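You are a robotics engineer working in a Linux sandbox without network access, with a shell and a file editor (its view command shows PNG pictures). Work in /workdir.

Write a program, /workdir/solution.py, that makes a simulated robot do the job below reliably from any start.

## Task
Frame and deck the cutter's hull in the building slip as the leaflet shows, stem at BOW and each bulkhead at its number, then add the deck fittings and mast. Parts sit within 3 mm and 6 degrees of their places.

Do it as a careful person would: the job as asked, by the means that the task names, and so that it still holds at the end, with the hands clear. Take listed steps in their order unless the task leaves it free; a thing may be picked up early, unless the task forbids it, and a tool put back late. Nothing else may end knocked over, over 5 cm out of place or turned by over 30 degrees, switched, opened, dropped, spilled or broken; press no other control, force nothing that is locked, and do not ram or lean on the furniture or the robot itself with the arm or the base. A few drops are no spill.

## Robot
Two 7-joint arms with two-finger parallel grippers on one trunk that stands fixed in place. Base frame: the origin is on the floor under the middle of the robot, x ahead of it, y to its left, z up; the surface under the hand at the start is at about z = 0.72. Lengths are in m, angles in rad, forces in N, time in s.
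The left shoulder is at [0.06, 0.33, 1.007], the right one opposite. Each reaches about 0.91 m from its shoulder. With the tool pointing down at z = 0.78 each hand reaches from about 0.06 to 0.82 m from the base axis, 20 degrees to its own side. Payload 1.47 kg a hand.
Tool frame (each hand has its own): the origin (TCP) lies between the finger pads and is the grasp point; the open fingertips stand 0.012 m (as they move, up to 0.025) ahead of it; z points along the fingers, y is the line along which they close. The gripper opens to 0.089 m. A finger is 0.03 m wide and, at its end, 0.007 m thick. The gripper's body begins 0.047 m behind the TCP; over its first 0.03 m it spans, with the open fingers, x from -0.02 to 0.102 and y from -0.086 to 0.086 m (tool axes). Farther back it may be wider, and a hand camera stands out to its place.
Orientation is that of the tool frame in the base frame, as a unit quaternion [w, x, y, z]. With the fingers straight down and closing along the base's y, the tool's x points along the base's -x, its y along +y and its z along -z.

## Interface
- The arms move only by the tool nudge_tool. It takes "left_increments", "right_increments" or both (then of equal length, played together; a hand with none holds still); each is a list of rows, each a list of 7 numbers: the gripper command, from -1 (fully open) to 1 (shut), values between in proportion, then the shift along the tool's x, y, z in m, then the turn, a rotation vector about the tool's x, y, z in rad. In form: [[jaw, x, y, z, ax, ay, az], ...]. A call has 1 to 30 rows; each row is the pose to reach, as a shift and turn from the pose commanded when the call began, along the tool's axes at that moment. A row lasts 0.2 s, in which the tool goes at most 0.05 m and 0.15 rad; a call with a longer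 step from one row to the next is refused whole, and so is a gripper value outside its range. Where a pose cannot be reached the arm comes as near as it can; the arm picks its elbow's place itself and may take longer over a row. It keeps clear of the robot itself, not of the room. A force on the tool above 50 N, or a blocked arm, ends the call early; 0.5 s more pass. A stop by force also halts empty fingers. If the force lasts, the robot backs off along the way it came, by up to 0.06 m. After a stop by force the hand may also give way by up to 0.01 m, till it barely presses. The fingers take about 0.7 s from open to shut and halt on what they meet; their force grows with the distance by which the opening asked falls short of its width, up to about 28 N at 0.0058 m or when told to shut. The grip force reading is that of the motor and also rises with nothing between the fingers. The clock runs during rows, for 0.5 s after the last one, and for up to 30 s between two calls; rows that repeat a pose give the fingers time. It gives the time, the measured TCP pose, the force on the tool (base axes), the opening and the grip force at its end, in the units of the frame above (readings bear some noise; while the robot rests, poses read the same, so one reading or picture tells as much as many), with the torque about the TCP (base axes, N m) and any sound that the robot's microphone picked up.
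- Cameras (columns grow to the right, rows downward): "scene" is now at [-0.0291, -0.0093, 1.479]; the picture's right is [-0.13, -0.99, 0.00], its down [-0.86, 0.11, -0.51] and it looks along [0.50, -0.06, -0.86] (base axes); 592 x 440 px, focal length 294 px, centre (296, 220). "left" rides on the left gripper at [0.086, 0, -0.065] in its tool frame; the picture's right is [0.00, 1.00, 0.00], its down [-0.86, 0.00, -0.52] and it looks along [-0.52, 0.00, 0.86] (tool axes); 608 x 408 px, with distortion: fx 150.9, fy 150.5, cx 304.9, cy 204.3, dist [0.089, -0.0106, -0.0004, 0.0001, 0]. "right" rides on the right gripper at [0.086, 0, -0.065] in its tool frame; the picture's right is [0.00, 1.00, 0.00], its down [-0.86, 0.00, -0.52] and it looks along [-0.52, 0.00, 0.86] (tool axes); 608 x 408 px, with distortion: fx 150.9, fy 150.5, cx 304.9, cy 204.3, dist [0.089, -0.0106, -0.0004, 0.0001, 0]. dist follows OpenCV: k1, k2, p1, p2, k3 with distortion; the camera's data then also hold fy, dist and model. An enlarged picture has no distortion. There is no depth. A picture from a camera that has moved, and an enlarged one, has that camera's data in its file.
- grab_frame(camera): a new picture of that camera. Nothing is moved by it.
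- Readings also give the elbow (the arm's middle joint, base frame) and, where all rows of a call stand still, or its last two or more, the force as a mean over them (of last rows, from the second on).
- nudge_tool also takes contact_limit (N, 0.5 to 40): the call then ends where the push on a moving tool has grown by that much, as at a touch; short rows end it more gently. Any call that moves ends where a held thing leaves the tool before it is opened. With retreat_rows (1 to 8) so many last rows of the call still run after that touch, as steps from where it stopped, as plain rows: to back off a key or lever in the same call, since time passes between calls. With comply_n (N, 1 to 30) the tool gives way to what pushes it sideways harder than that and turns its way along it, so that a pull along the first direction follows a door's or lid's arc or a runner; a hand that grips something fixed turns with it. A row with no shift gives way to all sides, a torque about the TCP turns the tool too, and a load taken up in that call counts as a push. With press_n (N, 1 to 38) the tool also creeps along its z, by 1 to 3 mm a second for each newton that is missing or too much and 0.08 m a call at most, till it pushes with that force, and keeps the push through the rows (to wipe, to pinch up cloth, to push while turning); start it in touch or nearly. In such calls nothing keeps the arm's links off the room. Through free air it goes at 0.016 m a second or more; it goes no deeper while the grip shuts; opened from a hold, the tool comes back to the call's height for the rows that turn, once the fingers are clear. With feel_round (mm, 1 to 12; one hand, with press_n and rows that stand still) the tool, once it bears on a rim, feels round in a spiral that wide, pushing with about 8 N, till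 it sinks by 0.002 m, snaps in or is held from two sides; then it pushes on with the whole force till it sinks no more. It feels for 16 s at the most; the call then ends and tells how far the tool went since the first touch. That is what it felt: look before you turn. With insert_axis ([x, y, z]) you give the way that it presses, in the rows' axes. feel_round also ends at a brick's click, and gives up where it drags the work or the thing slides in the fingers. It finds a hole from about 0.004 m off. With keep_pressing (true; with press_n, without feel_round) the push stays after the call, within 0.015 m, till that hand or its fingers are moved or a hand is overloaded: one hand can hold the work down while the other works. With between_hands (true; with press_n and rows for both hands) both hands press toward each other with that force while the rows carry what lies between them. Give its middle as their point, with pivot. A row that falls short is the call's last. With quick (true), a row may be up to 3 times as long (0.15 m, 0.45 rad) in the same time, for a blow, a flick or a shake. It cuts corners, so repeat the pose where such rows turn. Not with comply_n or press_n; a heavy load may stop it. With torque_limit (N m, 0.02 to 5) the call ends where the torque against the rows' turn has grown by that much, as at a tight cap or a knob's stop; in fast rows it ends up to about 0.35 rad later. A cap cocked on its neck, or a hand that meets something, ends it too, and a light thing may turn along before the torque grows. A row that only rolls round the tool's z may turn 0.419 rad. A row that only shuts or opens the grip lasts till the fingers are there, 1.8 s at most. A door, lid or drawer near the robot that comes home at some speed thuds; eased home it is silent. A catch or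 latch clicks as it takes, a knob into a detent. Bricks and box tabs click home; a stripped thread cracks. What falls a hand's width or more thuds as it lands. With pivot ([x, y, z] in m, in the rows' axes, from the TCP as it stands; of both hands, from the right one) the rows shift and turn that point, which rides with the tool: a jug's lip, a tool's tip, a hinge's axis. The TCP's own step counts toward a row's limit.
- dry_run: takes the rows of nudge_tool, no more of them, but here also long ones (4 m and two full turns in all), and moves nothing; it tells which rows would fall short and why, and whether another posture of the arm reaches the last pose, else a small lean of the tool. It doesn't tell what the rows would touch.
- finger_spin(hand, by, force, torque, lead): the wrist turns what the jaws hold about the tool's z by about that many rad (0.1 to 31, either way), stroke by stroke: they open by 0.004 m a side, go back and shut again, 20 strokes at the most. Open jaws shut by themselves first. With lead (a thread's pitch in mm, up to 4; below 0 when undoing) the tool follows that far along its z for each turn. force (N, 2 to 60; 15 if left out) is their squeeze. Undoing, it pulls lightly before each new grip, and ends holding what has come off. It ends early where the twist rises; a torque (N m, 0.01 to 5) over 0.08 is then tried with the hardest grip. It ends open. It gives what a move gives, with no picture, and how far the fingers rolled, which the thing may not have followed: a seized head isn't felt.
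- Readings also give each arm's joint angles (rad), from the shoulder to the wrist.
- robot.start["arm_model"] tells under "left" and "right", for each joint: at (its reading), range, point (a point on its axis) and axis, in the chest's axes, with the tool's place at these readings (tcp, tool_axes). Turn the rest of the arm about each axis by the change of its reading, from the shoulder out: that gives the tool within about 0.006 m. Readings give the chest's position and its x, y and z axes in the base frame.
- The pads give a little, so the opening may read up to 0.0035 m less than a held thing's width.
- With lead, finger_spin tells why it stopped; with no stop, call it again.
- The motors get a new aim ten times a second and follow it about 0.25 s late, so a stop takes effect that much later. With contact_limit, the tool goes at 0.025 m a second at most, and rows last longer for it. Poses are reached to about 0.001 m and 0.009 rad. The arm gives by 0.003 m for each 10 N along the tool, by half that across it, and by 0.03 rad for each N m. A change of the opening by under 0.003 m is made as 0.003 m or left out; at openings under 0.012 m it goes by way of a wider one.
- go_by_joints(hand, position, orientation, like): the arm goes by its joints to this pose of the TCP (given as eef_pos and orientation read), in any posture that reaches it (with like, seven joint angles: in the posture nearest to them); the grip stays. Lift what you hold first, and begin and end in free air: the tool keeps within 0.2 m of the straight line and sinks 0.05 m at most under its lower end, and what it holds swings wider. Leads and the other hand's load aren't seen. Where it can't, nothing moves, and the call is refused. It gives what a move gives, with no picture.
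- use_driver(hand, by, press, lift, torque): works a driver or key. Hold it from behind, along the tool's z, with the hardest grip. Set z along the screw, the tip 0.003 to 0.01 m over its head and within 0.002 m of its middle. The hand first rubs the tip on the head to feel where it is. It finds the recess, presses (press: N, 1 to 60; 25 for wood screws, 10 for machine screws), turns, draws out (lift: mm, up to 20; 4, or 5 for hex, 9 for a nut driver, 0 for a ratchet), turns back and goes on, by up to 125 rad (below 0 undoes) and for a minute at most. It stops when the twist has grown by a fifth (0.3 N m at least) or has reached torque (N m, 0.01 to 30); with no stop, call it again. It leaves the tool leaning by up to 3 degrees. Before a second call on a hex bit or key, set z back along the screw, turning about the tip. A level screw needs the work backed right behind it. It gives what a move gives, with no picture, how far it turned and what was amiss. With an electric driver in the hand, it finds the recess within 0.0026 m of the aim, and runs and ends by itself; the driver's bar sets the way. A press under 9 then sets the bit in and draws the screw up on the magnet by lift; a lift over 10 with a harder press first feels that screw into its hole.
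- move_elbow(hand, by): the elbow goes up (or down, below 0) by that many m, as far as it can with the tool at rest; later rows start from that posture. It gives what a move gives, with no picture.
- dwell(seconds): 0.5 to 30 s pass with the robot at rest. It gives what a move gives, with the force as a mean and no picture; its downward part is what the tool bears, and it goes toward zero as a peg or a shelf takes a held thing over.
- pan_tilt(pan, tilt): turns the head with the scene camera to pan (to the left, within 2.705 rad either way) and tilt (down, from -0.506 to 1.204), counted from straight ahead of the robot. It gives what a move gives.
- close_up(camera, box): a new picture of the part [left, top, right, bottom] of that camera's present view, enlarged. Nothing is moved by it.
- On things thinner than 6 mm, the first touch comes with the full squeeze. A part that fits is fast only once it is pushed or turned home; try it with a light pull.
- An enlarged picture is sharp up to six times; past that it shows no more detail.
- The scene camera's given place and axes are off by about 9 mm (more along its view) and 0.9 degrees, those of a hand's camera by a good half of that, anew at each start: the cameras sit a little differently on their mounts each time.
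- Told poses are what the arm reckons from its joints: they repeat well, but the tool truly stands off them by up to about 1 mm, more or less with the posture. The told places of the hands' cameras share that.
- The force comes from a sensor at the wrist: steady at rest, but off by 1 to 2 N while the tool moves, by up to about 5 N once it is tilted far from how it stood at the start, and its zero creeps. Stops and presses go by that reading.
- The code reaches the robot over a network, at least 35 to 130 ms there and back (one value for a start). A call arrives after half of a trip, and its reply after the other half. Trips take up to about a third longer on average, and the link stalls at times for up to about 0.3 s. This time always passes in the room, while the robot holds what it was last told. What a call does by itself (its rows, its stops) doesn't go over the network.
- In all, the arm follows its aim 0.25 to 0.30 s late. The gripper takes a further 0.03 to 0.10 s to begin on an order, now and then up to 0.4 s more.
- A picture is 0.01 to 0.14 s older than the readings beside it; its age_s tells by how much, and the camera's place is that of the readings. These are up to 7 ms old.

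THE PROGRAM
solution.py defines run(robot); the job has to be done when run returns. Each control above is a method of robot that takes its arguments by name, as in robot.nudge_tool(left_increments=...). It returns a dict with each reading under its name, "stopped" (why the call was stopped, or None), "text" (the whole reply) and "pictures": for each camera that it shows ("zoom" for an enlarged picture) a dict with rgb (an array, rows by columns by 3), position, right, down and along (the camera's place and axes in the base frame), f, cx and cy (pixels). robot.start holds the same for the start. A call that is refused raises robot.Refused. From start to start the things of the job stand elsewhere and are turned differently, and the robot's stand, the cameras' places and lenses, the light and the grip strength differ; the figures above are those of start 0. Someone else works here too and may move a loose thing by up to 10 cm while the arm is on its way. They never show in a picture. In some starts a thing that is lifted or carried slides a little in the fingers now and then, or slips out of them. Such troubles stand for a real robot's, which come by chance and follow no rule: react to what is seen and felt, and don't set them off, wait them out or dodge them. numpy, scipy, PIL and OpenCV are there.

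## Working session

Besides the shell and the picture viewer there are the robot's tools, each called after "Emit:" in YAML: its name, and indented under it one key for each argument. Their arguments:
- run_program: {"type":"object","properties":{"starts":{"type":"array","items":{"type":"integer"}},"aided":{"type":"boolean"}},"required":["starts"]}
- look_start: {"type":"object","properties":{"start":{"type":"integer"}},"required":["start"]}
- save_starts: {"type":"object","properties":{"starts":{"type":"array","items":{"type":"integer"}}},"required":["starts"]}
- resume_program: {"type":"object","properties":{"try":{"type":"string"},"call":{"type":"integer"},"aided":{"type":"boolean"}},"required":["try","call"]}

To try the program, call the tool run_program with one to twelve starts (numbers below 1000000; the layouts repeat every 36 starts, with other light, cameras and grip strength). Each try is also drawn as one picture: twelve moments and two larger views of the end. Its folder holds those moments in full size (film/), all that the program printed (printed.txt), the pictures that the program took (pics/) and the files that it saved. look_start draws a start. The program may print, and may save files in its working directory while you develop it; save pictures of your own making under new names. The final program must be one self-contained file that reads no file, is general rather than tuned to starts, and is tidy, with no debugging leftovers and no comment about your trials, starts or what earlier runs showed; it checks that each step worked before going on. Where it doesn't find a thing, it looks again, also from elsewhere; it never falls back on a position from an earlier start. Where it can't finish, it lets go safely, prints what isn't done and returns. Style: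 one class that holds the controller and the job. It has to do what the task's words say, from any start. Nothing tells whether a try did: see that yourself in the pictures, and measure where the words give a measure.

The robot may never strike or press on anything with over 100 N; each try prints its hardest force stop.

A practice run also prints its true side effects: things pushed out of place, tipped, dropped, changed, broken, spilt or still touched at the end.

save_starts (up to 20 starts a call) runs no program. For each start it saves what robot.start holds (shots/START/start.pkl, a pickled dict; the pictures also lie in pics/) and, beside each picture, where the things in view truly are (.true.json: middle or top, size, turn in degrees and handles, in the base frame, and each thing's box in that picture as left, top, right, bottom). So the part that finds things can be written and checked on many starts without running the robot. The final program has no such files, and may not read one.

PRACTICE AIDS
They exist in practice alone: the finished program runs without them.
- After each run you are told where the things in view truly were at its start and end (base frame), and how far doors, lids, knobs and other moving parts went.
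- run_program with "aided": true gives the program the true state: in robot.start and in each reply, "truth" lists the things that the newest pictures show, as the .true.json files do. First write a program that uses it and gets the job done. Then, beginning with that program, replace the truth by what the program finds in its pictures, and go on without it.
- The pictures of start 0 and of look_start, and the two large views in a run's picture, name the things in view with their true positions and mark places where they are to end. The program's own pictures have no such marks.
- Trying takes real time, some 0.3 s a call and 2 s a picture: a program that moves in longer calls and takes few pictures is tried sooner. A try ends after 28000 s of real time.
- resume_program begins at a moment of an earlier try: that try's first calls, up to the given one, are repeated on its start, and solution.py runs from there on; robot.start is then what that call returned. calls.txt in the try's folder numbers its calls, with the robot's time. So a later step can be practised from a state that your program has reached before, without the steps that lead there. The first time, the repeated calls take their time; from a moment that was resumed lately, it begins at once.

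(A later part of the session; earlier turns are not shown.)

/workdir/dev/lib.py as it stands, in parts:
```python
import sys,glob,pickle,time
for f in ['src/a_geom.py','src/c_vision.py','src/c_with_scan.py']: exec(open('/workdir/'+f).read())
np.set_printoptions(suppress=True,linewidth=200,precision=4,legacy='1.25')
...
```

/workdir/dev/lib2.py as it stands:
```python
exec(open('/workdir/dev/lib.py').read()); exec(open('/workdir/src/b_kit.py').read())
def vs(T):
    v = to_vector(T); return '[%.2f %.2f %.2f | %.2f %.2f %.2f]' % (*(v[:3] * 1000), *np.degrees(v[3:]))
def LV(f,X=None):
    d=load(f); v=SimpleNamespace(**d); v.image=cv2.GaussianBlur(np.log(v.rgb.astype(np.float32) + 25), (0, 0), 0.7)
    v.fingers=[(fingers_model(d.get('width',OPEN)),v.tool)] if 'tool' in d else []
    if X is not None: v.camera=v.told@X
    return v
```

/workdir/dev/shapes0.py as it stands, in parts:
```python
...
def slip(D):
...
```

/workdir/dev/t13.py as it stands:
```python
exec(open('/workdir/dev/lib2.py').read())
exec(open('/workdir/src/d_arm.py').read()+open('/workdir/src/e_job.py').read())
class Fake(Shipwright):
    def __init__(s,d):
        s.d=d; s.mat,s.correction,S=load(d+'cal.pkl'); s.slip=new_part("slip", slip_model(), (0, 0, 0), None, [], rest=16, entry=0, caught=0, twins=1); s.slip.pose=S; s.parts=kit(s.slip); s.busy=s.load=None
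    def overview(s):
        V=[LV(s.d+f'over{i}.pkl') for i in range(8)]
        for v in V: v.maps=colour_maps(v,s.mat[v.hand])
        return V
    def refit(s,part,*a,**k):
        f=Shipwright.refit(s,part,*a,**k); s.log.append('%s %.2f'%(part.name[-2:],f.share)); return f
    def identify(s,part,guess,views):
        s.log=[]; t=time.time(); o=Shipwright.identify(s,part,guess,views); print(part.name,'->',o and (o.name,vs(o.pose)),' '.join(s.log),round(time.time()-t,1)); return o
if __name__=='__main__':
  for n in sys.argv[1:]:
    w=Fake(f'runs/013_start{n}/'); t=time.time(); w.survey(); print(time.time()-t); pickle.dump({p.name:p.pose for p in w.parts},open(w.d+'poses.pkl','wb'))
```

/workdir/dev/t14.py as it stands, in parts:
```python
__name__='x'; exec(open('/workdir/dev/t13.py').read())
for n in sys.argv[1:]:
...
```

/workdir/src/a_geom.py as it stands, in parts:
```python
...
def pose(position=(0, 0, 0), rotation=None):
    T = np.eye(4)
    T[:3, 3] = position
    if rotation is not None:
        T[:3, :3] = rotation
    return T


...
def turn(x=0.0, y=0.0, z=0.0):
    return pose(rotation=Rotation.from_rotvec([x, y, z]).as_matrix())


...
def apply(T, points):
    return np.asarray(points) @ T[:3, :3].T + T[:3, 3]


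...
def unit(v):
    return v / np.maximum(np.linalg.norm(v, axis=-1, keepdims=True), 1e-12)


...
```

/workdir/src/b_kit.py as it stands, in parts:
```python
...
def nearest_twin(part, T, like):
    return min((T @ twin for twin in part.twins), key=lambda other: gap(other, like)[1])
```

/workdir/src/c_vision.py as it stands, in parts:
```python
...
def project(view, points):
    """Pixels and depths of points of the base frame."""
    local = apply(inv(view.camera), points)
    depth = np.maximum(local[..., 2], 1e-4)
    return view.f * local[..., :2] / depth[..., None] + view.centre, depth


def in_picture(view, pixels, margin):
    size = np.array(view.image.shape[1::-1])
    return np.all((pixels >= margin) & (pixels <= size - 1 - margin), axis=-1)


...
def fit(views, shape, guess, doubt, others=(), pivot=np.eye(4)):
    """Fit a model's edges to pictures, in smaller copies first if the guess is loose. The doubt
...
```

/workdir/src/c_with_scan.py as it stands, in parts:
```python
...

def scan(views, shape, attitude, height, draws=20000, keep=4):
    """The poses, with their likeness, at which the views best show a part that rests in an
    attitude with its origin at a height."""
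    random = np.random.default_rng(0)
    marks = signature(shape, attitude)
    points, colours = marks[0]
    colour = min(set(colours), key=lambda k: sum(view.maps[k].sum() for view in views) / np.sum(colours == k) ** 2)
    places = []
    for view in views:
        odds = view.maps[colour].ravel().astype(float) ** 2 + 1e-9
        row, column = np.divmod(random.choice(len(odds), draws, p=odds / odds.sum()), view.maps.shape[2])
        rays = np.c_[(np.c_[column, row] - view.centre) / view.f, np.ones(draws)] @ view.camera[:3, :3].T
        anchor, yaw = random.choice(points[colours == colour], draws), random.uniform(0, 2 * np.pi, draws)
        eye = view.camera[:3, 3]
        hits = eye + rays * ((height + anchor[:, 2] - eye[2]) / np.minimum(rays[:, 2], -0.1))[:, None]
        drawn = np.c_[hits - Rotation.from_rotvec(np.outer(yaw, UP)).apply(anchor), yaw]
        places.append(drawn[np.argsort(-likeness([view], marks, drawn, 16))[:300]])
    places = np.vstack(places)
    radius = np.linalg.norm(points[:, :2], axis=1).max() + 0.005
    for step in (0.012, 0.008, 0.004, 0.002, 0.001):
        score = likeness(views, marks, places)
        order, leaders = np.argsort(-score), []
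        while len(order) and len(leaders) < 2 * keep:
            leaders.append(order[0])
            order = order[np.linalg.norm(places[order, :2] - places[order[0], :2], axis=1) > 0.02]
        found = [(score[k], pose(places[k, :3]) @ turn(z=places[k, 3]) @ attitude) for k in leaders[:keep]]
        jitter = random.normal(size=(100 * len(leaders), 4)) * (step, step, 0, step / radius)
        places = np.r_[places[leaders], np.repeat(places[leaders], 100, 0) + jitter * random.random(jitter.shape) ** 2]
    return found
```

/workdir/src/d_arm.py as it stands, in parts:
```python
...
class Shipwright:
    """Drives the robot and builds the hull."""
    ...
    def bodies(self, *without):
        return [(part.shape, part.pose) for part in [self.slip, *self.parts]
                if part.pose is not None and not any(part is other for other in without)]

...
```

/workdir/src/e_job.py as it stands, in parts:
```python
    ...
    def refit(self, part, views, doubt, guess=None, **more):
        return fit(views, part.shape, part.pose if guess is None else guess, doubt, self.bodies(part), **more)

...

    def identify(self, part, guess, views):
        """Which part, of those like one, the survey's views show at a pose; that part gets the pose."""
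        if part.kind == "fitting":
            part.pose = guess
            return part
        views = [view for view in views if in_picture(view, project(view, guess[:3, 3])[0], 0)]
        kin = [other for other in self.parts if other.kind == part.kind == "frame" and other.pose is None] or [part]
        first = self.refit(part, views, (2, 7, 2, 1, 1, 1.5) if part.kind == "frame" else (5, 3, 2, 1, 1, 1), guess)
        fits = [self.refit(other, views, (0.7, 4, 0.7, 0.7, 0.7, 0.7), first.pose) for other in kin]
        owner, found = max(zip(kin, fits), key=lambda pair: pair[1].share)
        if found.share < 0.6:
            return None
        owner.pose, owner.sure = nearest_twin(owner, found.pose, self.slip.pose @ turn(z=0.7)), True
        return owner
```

View /workdir/pics/m.png

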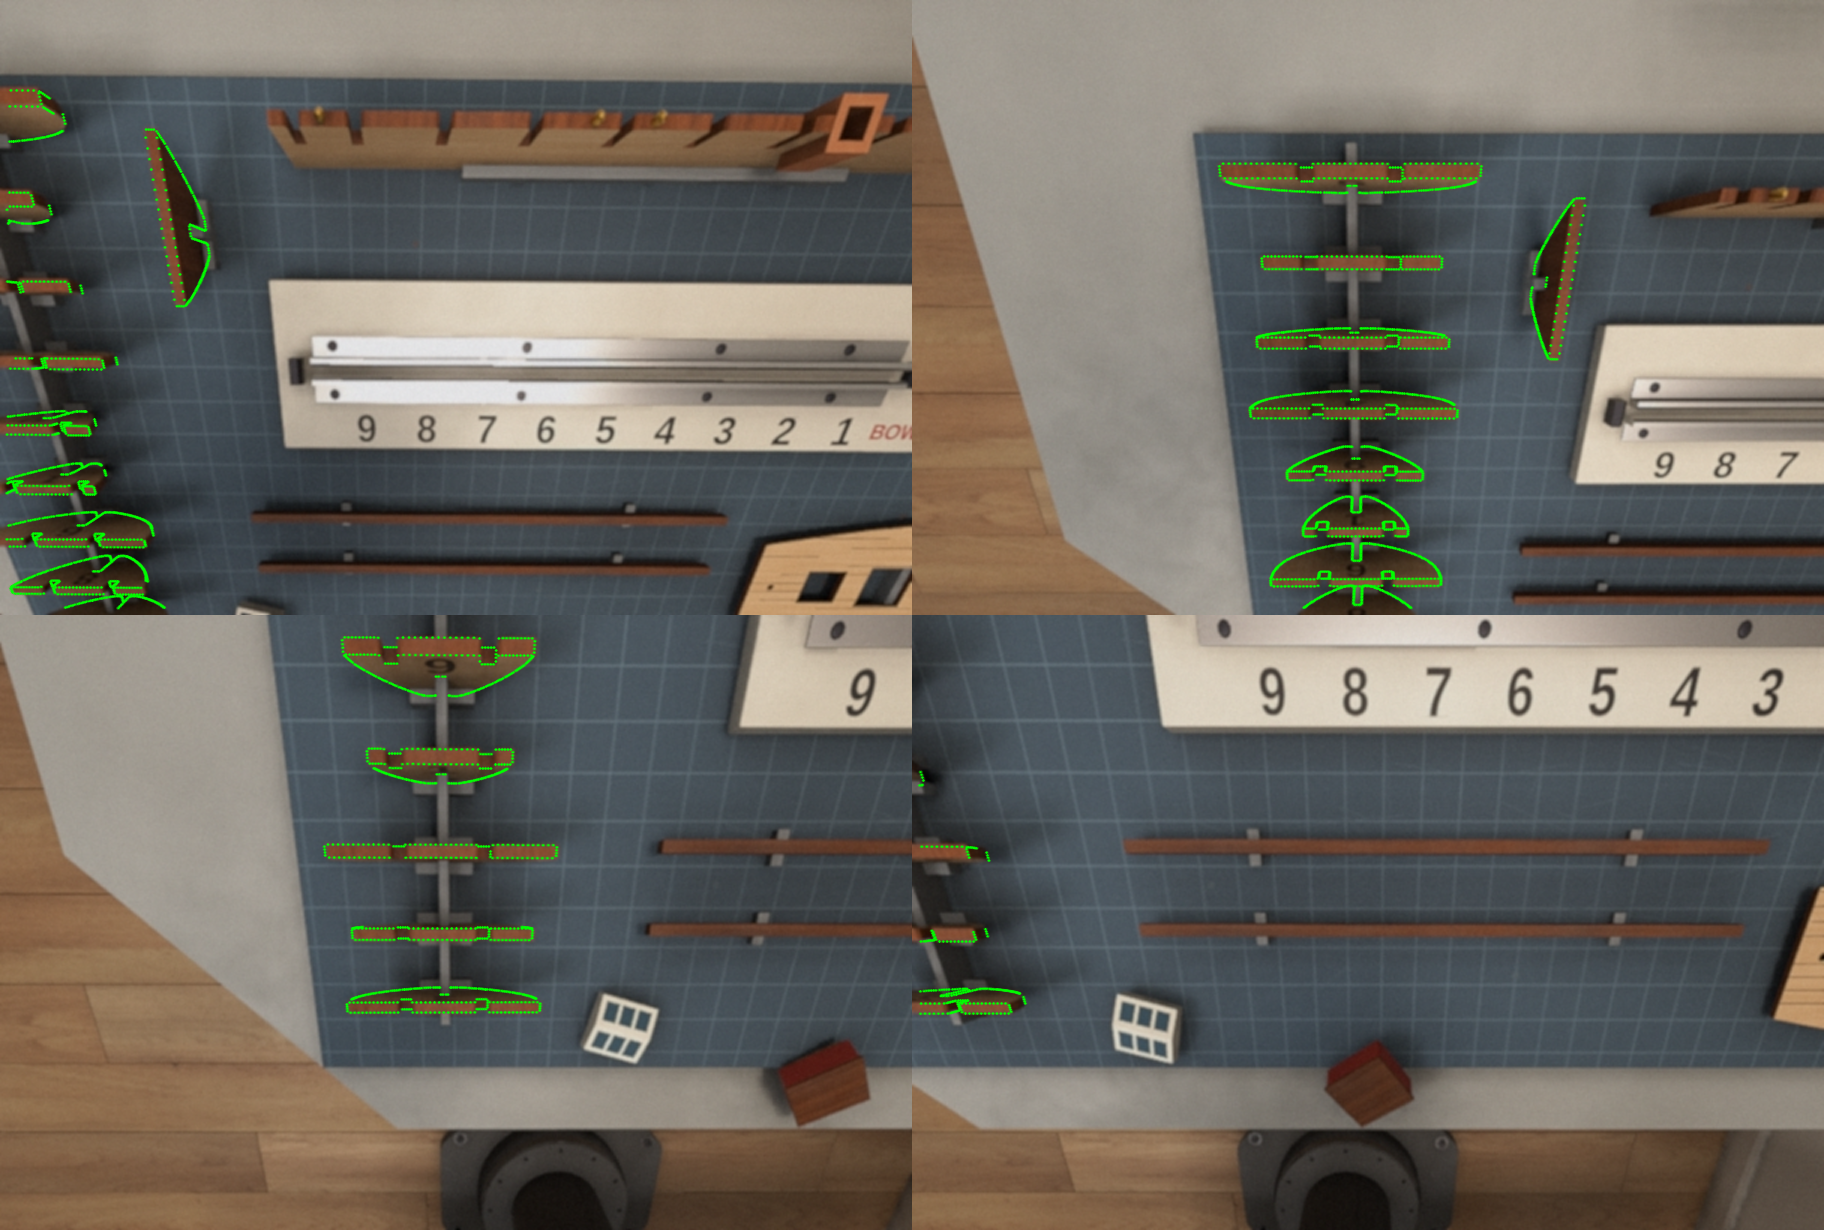

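```bash
cd /workdir; python3 - <<'E'
s=open('src/c_with_scan.py').read()
s=s.replace("def scan(views, shape, attitude, height, draws=20000, keep=4):","def scan(views, shape, attitude, height, most=20000, keep=4):")
s=s.replace('''        row, column = np.divmod(random.choice''','''        draws = int(np.clip(3 * odds.sum(), 30, most))
        row, column = np.divmod(random.choice''')
s=s.replace("[:300]])","[:draws // 60 + 10]])")
s+='''

def beam_match(views, shape, T):
    """How sharply the red top edge of a frame ends where its model's does."""
    half = shape.corners[:, 1].max()
    points = apply(T, [(x, side * (half + step), 0) for step in (-0.0013, 0.0013) for side in (1, -1)
                       for x in (-0.001, 0.001)])
    total, weight = 0, 1e-9
    for view in views:
        pixels = project(view, points)[0]
        if in_picture(view, pixels, 1).all():
            colours = cv2.remap(view.image, pixels[None].astype(np.float32), None, cv2.INTER_LINEAR)[0]
            redness = colours[:, 0] - colours[:, 1]
            steep = 1.001 - abs(unit(view.camera[:3, 3] - T[:3, 3]) @ T[:3, 1])
            total, weight = total + steep ** 4 * (redness[:4].mean() - redness[4:].mean()), weight + steep ** 4
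    return total / weight
'''
open('src/c_with_scan.py','w').write(s)
s=open('src/e_job.py').read()
i=s.index('    def identify(')
s=s[:i]+'''    def identify(self, part, guess, views):
        """Which part, of those like one, the survey's views show at a pose; that part gets the pose."""
        if part.kind == "fitting":
            part.pose = guess
            return part
        views = [view for view in views if in_picture(view, project(view, guess[:3, 3])[0], -40)]
        if part.kind == "frame":
            kin = [other for other in self.parts if other.kind == "frame" and other.pose is None]
            part, found = self.which_frame(kin, views, guess, (2, 7, 0.7, 0.7, 0.7, 1.5), self.bodies())
        else:
            found = self.refit(part, views, (5, 3, 2, 1, 1, 1), guess)
        if found.share < 0.55:
            return None
        part.pose, part.sure = nearest_twin(part, found.pose, self.slip.pose @ turn(z=0.7)), True
        return part

    def which_frame(self, frames, views, guess, doubt, others):
        fits = [(frame, fit(views, frame.shape, guess, doubt, others)) for frame in frames]
        return max(fits, key=lambda pair: pair[1].share + 1.5 * beam_match(views, pair[0].shape, pair[1].pose))
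'''
open('src/e_job.py','w').write(s)
s=open('dev/t13.py').read()
s=s.replace('''    def identify(''','''    def which_frame(s,frames,views,guess,doubt,others):
        fits = [(frame, fit(views, frame.shape, guess, doubt, others)) for frame in frames]
        s.log+=['%s:%.2f+%.2f'%(a.name[-1],f.share,beam_match(views,a.shape,f.pose)) for a,f in fits]
        return Shipwright.which_frame(s,frames,views,guess,doubt,others)
    def identify(''')
open('dev/t13.py','w').write(s)
E
python3 dev/t13.py 15 0 | cut -c1-230
```

```text
keel -> ('keel', '[748.62 -141.42 730.36 | 0.51 0.31 -89.81]') el 0.87 0.2
fore deck -> ('fore deck', '[663.35 -511.99 746.06 | -0.16 0.22 0.12]') ck 0.97 0.1
aft deck -> ('aft deck', '[508.00 -352.72 746.97 | -0.28 0.26 -89.86]') ck 0.92 0.2
port stringer -> ('port stringer', '[558.60 -82.47 747.43 | 0.12 0.29 -90.02]') er 0.92 0.1
starboard stringer -> ('starboard stringer', '[520.48 -82.22 747.20 | -0.42 0.68 -89.99]') er 0.91 0.2
mast -> ('mast', '[736.32 -397.70 731.63 | 1.60 0.37 -40.83]') st 0.82 0.1
bulkhead 5 -> ('bulkhead 5', '[758.02 194.92 783.70 | 0.18 -0.18 0.00]') 1:0.62+-0.01 2:0.65+-0.01 3:0.68+0.00 4:0.80+0.21 5:0.90+0.41 6:0.70+0.22 7:0.70+0.21 8:0.62+0.00 9:0.69+-0.00 m:0.60+-0.01 3.2
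bulkhead 4 -> ('bulkhead 4', '[655.91 194.98 783.31 | -0.20 0.51 -0.06]') 1:0.67+-0.01 2:0.60+0.00 3:0.68+0.00 4:0.86+0.33 6:0.75+0.16 7:0.61+0.01 8:0.57+0.00 9:0.62+-0.00 m:0.62+0.17 3.1
bulkhead 6 -> ('bulkhead 6', '[554.28 195.03 783.56 | 0.51 0.32 -0.10]') 1:0.57+-0.00 2:0.61+-0.00 3:0.71+0.05 6:0.81+0.33 7:0.66+0.00 8:0.60+0.00 9:0.58+0.00 m:0.55+0.16 4.7
bulkhead 3 -> ('bulkhead 3', '[486.44 194.82 783.42 | 0.19 0.44 0.12]') 1:0.57+-0.00 2:0.61+-0.00 3:0.77+0.34 7:0.72+0.12 8:0.57+-0.00 9:0.56+0.00 m:0.54+0.00 3.6
bulkhead 7 -> ('bulkhead 7', '[689.97 194.83 783.82 | -0.22 0.07 0.12]') 1:0.58+-0.00 2:0.66+-0.00 7:0.70+0.35 8:0.71+0.02 9:0.56+0.01 m:0.62+0.22 1.5
bulkhead 2 -> ('bulkhead 8', '[520.16 195.22 783.04 | 0.24 0.90 -0.04]') 1:0.56+-0.00 2:0.72+0.15 8:0.78+0.31 9:0.62+-0.00 m:0.47+0.14 2.7
bulkhead 2 -> ('bulkhead 2', '[723.93 194.58 784.42 | 0.34 -1.16 0.09]') 1:0.83+0.00 2:0.81+0.36 9:0.80+0.04 m:0.90+0.19 1.3
bulkhead 9 -> ('bulkhead 9', '[622.20 194.78 783.97 | -0.09 0.31 -0.16]') 1:0.59+-0.00 9:0.74+0.36 m:0.48+0.17 2.3
bulkhead 1 -> ('transom', '[715.30 93.04 783.56 | 0.71 -1.03 -90.55]') 1:0.58+0.12 m:0.78+0.39 1.2
bulkhead 1 -> ('bulkhead 1', '[588.10 194.81 783.94 | 0.59 -0.36 -0.15]') 1:0.74+0.32 0.8
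grating -> ('grating', '[465.79 -583.39 733.70 | -0.00 -0.00 -116.75]')  0.0
companion -> ('companion', '[435.99 -43.09 733.70 | 0.00 0.00 -54.40]')  0.0
windlass -> ('windlass', '[415.50 -483.46 734.24 | 128.63 19.34 -107.94]')  0.0
skylight -> ('skylight', '[467.33 91.31 733.70 | 0.00 0.00 76.09]')  0.0
53.17817974090576
keel -> ('keel', '[546.97 -91.57 730.54 | -0.29 -0.25 -89.92]') el 0.86 0.1
fore deck -> ('fore deck', '[462.01 -461.11 745.67 | -0.08 0.36 0.29]') ck 0.93 0.1
aft deck -> ('aft deck', '[306.13 -302.43 746.85 | -0.68 0.85 -89.66]') ck 0.86 0.2
port stringer -> ('port stringer', '[356.71 -32.20 746.48 | -0.52 0.56 -90.01]') er 0.91 0.1
starboard stringer -> ('starboard stringer', '[318.58 -32.14 746.40 | -0.97 1.05 -89.99]') er 0.92 0.1
mast -> ('mast', '[534.93 -346.52 727.40 | 0.92 0.31 -44.74]') st 0.70 0.1
bulkhead 5 -> ('bulkhead 5', '[557.01 244.58 783.58 | 0.16 -0.12 0.03]') 1:0.61+-0.00 2:0.62+-0.01 3:0.67+0.00 4:0.82+0.22 5:0.94+0.41 6:0.72+0.01 7:0.67+0.20 8:0.60+-0.00 9:0.62+0.00 m:0.63+0.05 2.6
bulkhead 4 -> ('bulkhead 4', '[454.99 244.64 782.84 | -0.12 0.41 0.03]') 1:0.66+-0.01 2:0.58+-0.01 3:0.65+-0.00 4:0.79+0.33 6:0.71+0.15 7:0.62+-0.00 8:0.62+-0.00 9:0.67+0.00 m:0.65+0.05 4.3
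bulkhead 6 -> ('bulkhead 6', '[353.04 244.63 783.22 | 0.27 -0.00 0.00]') 1:0.66+-0.01 2:0.66+0.00 3:0.76+0.04 6:0.89+0.33 7:0.69+0.01 8:0.64+-0.00 9:0.63+0.01 m:0.55+0.16 5.8
bulkhead 3 -> ('bulkhead 7', '[489.02 244.47 783.33 | -0.08 0.29 0.05]') 1:0.67+0.00 2:0.78+-0.00 3:0.78+0.20 7:0.82+0.36 8:0.77+0.00 9:0.70+-0.00 m:0.64+0.23 2.8
bulkhead 3 -> ('bulkhead 3', '[285.01 244.91 783.00 | 0.19 0.60 -0.20]') 1:0.63+-0.01 2:0.58+0.13 3:0.79+0.34 8:0.60+0.17 9:0.60+0.01 m:0.69+0.21 4.0
bulkhead 2 -> ('bulkhead 8', '[318.97 244.57 783.77 | 0.72 0.16 0.01]') 1:0.60+0.00 2:0.80+0.12 8:0.85+0.36 9:0.63+-0.00 m:0.56+0.03 3.4
bulkhead 2 -> ('bulkhead 2', '[522.99 244.36 783.48 | 0.24 -0.09 -0.04]') 1:0.88+-0.01 2:0.92+0.37 9:0.91+0.17 m:0.93+0.18 1.4
bulkhead 9 -> ('bulkhead 9', '[420.99 244.82 783.28 | 0.17 0.39 0.09]') 1:0.57+-0.01 9:0.77+0.37 m:0.56+0.19 2.3
bulkhead 1 -> ('bulkhead 1', '[386.88 244.68 783.13 | 0.25 -0.44 0.21]') 1:0.80+0.33 m:0.59+0.20 1.8
transom -> ('transom', '[513.97 142.86 783.21 | -0.64 -0.63 -90.10]') m:0.82+0.40 0.5
grating -> ('grating', '[241.88 -419.48 733.70 | 0.00 0.00 81.07]')  0.0
companion -> ('companion', '[253.19 110.18 733.70 | -0.00 -0.00 -140.80]')  0.0
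windlass -> ('windlass', '[311.67 -470.12 733.70 | -0.00 -0.00 -135.62]')  0.0
skylight -> ('skylight', '[290.37 337.19 742.72 | 130.00 16.82 -109.08]')  0.0
58.109702348709106
```

```bash
cd /workdir; ls; ls src dev; cat mk.sh; wc -l src/*
```

```text
dev
mk.sh
mont.py
pics
runs
shots
solution.py
src
start0
tab.py
dev:
base.py
cal.pkl
dbg.py
e1.py
e2.py
e3.py
e4.py
e5.py
e6.py
e7.py
geo.py
gridcal.py
lib.py
lib2.py
mont.py
ortho.py
pnp.py
shapes0.py
t1.py
t10.py
t11.py
t12.py
t13.py
t14.py
t2.py
t3.py
t4.py
t5.py
t6.py
t7.py
t8.py
t9.py

src:
a_geom.py
b_kit.py
c_vision.py
c_with_scan.py
d_arm.py
e_job.py
#!/bin/bash
cd /workdir; cat src/[a-z]_*.py "$@" > solution.py; python3 -c "import ast;ast.parse(open('solution.py').read())"
  181 src/a_geom.py
  291 src/b_kit.py
  193 src/c_vision.py
  132 src/c_with_scan.py
  157 src/d_arm.py
  123 src/e_job.py
 1077 total
```

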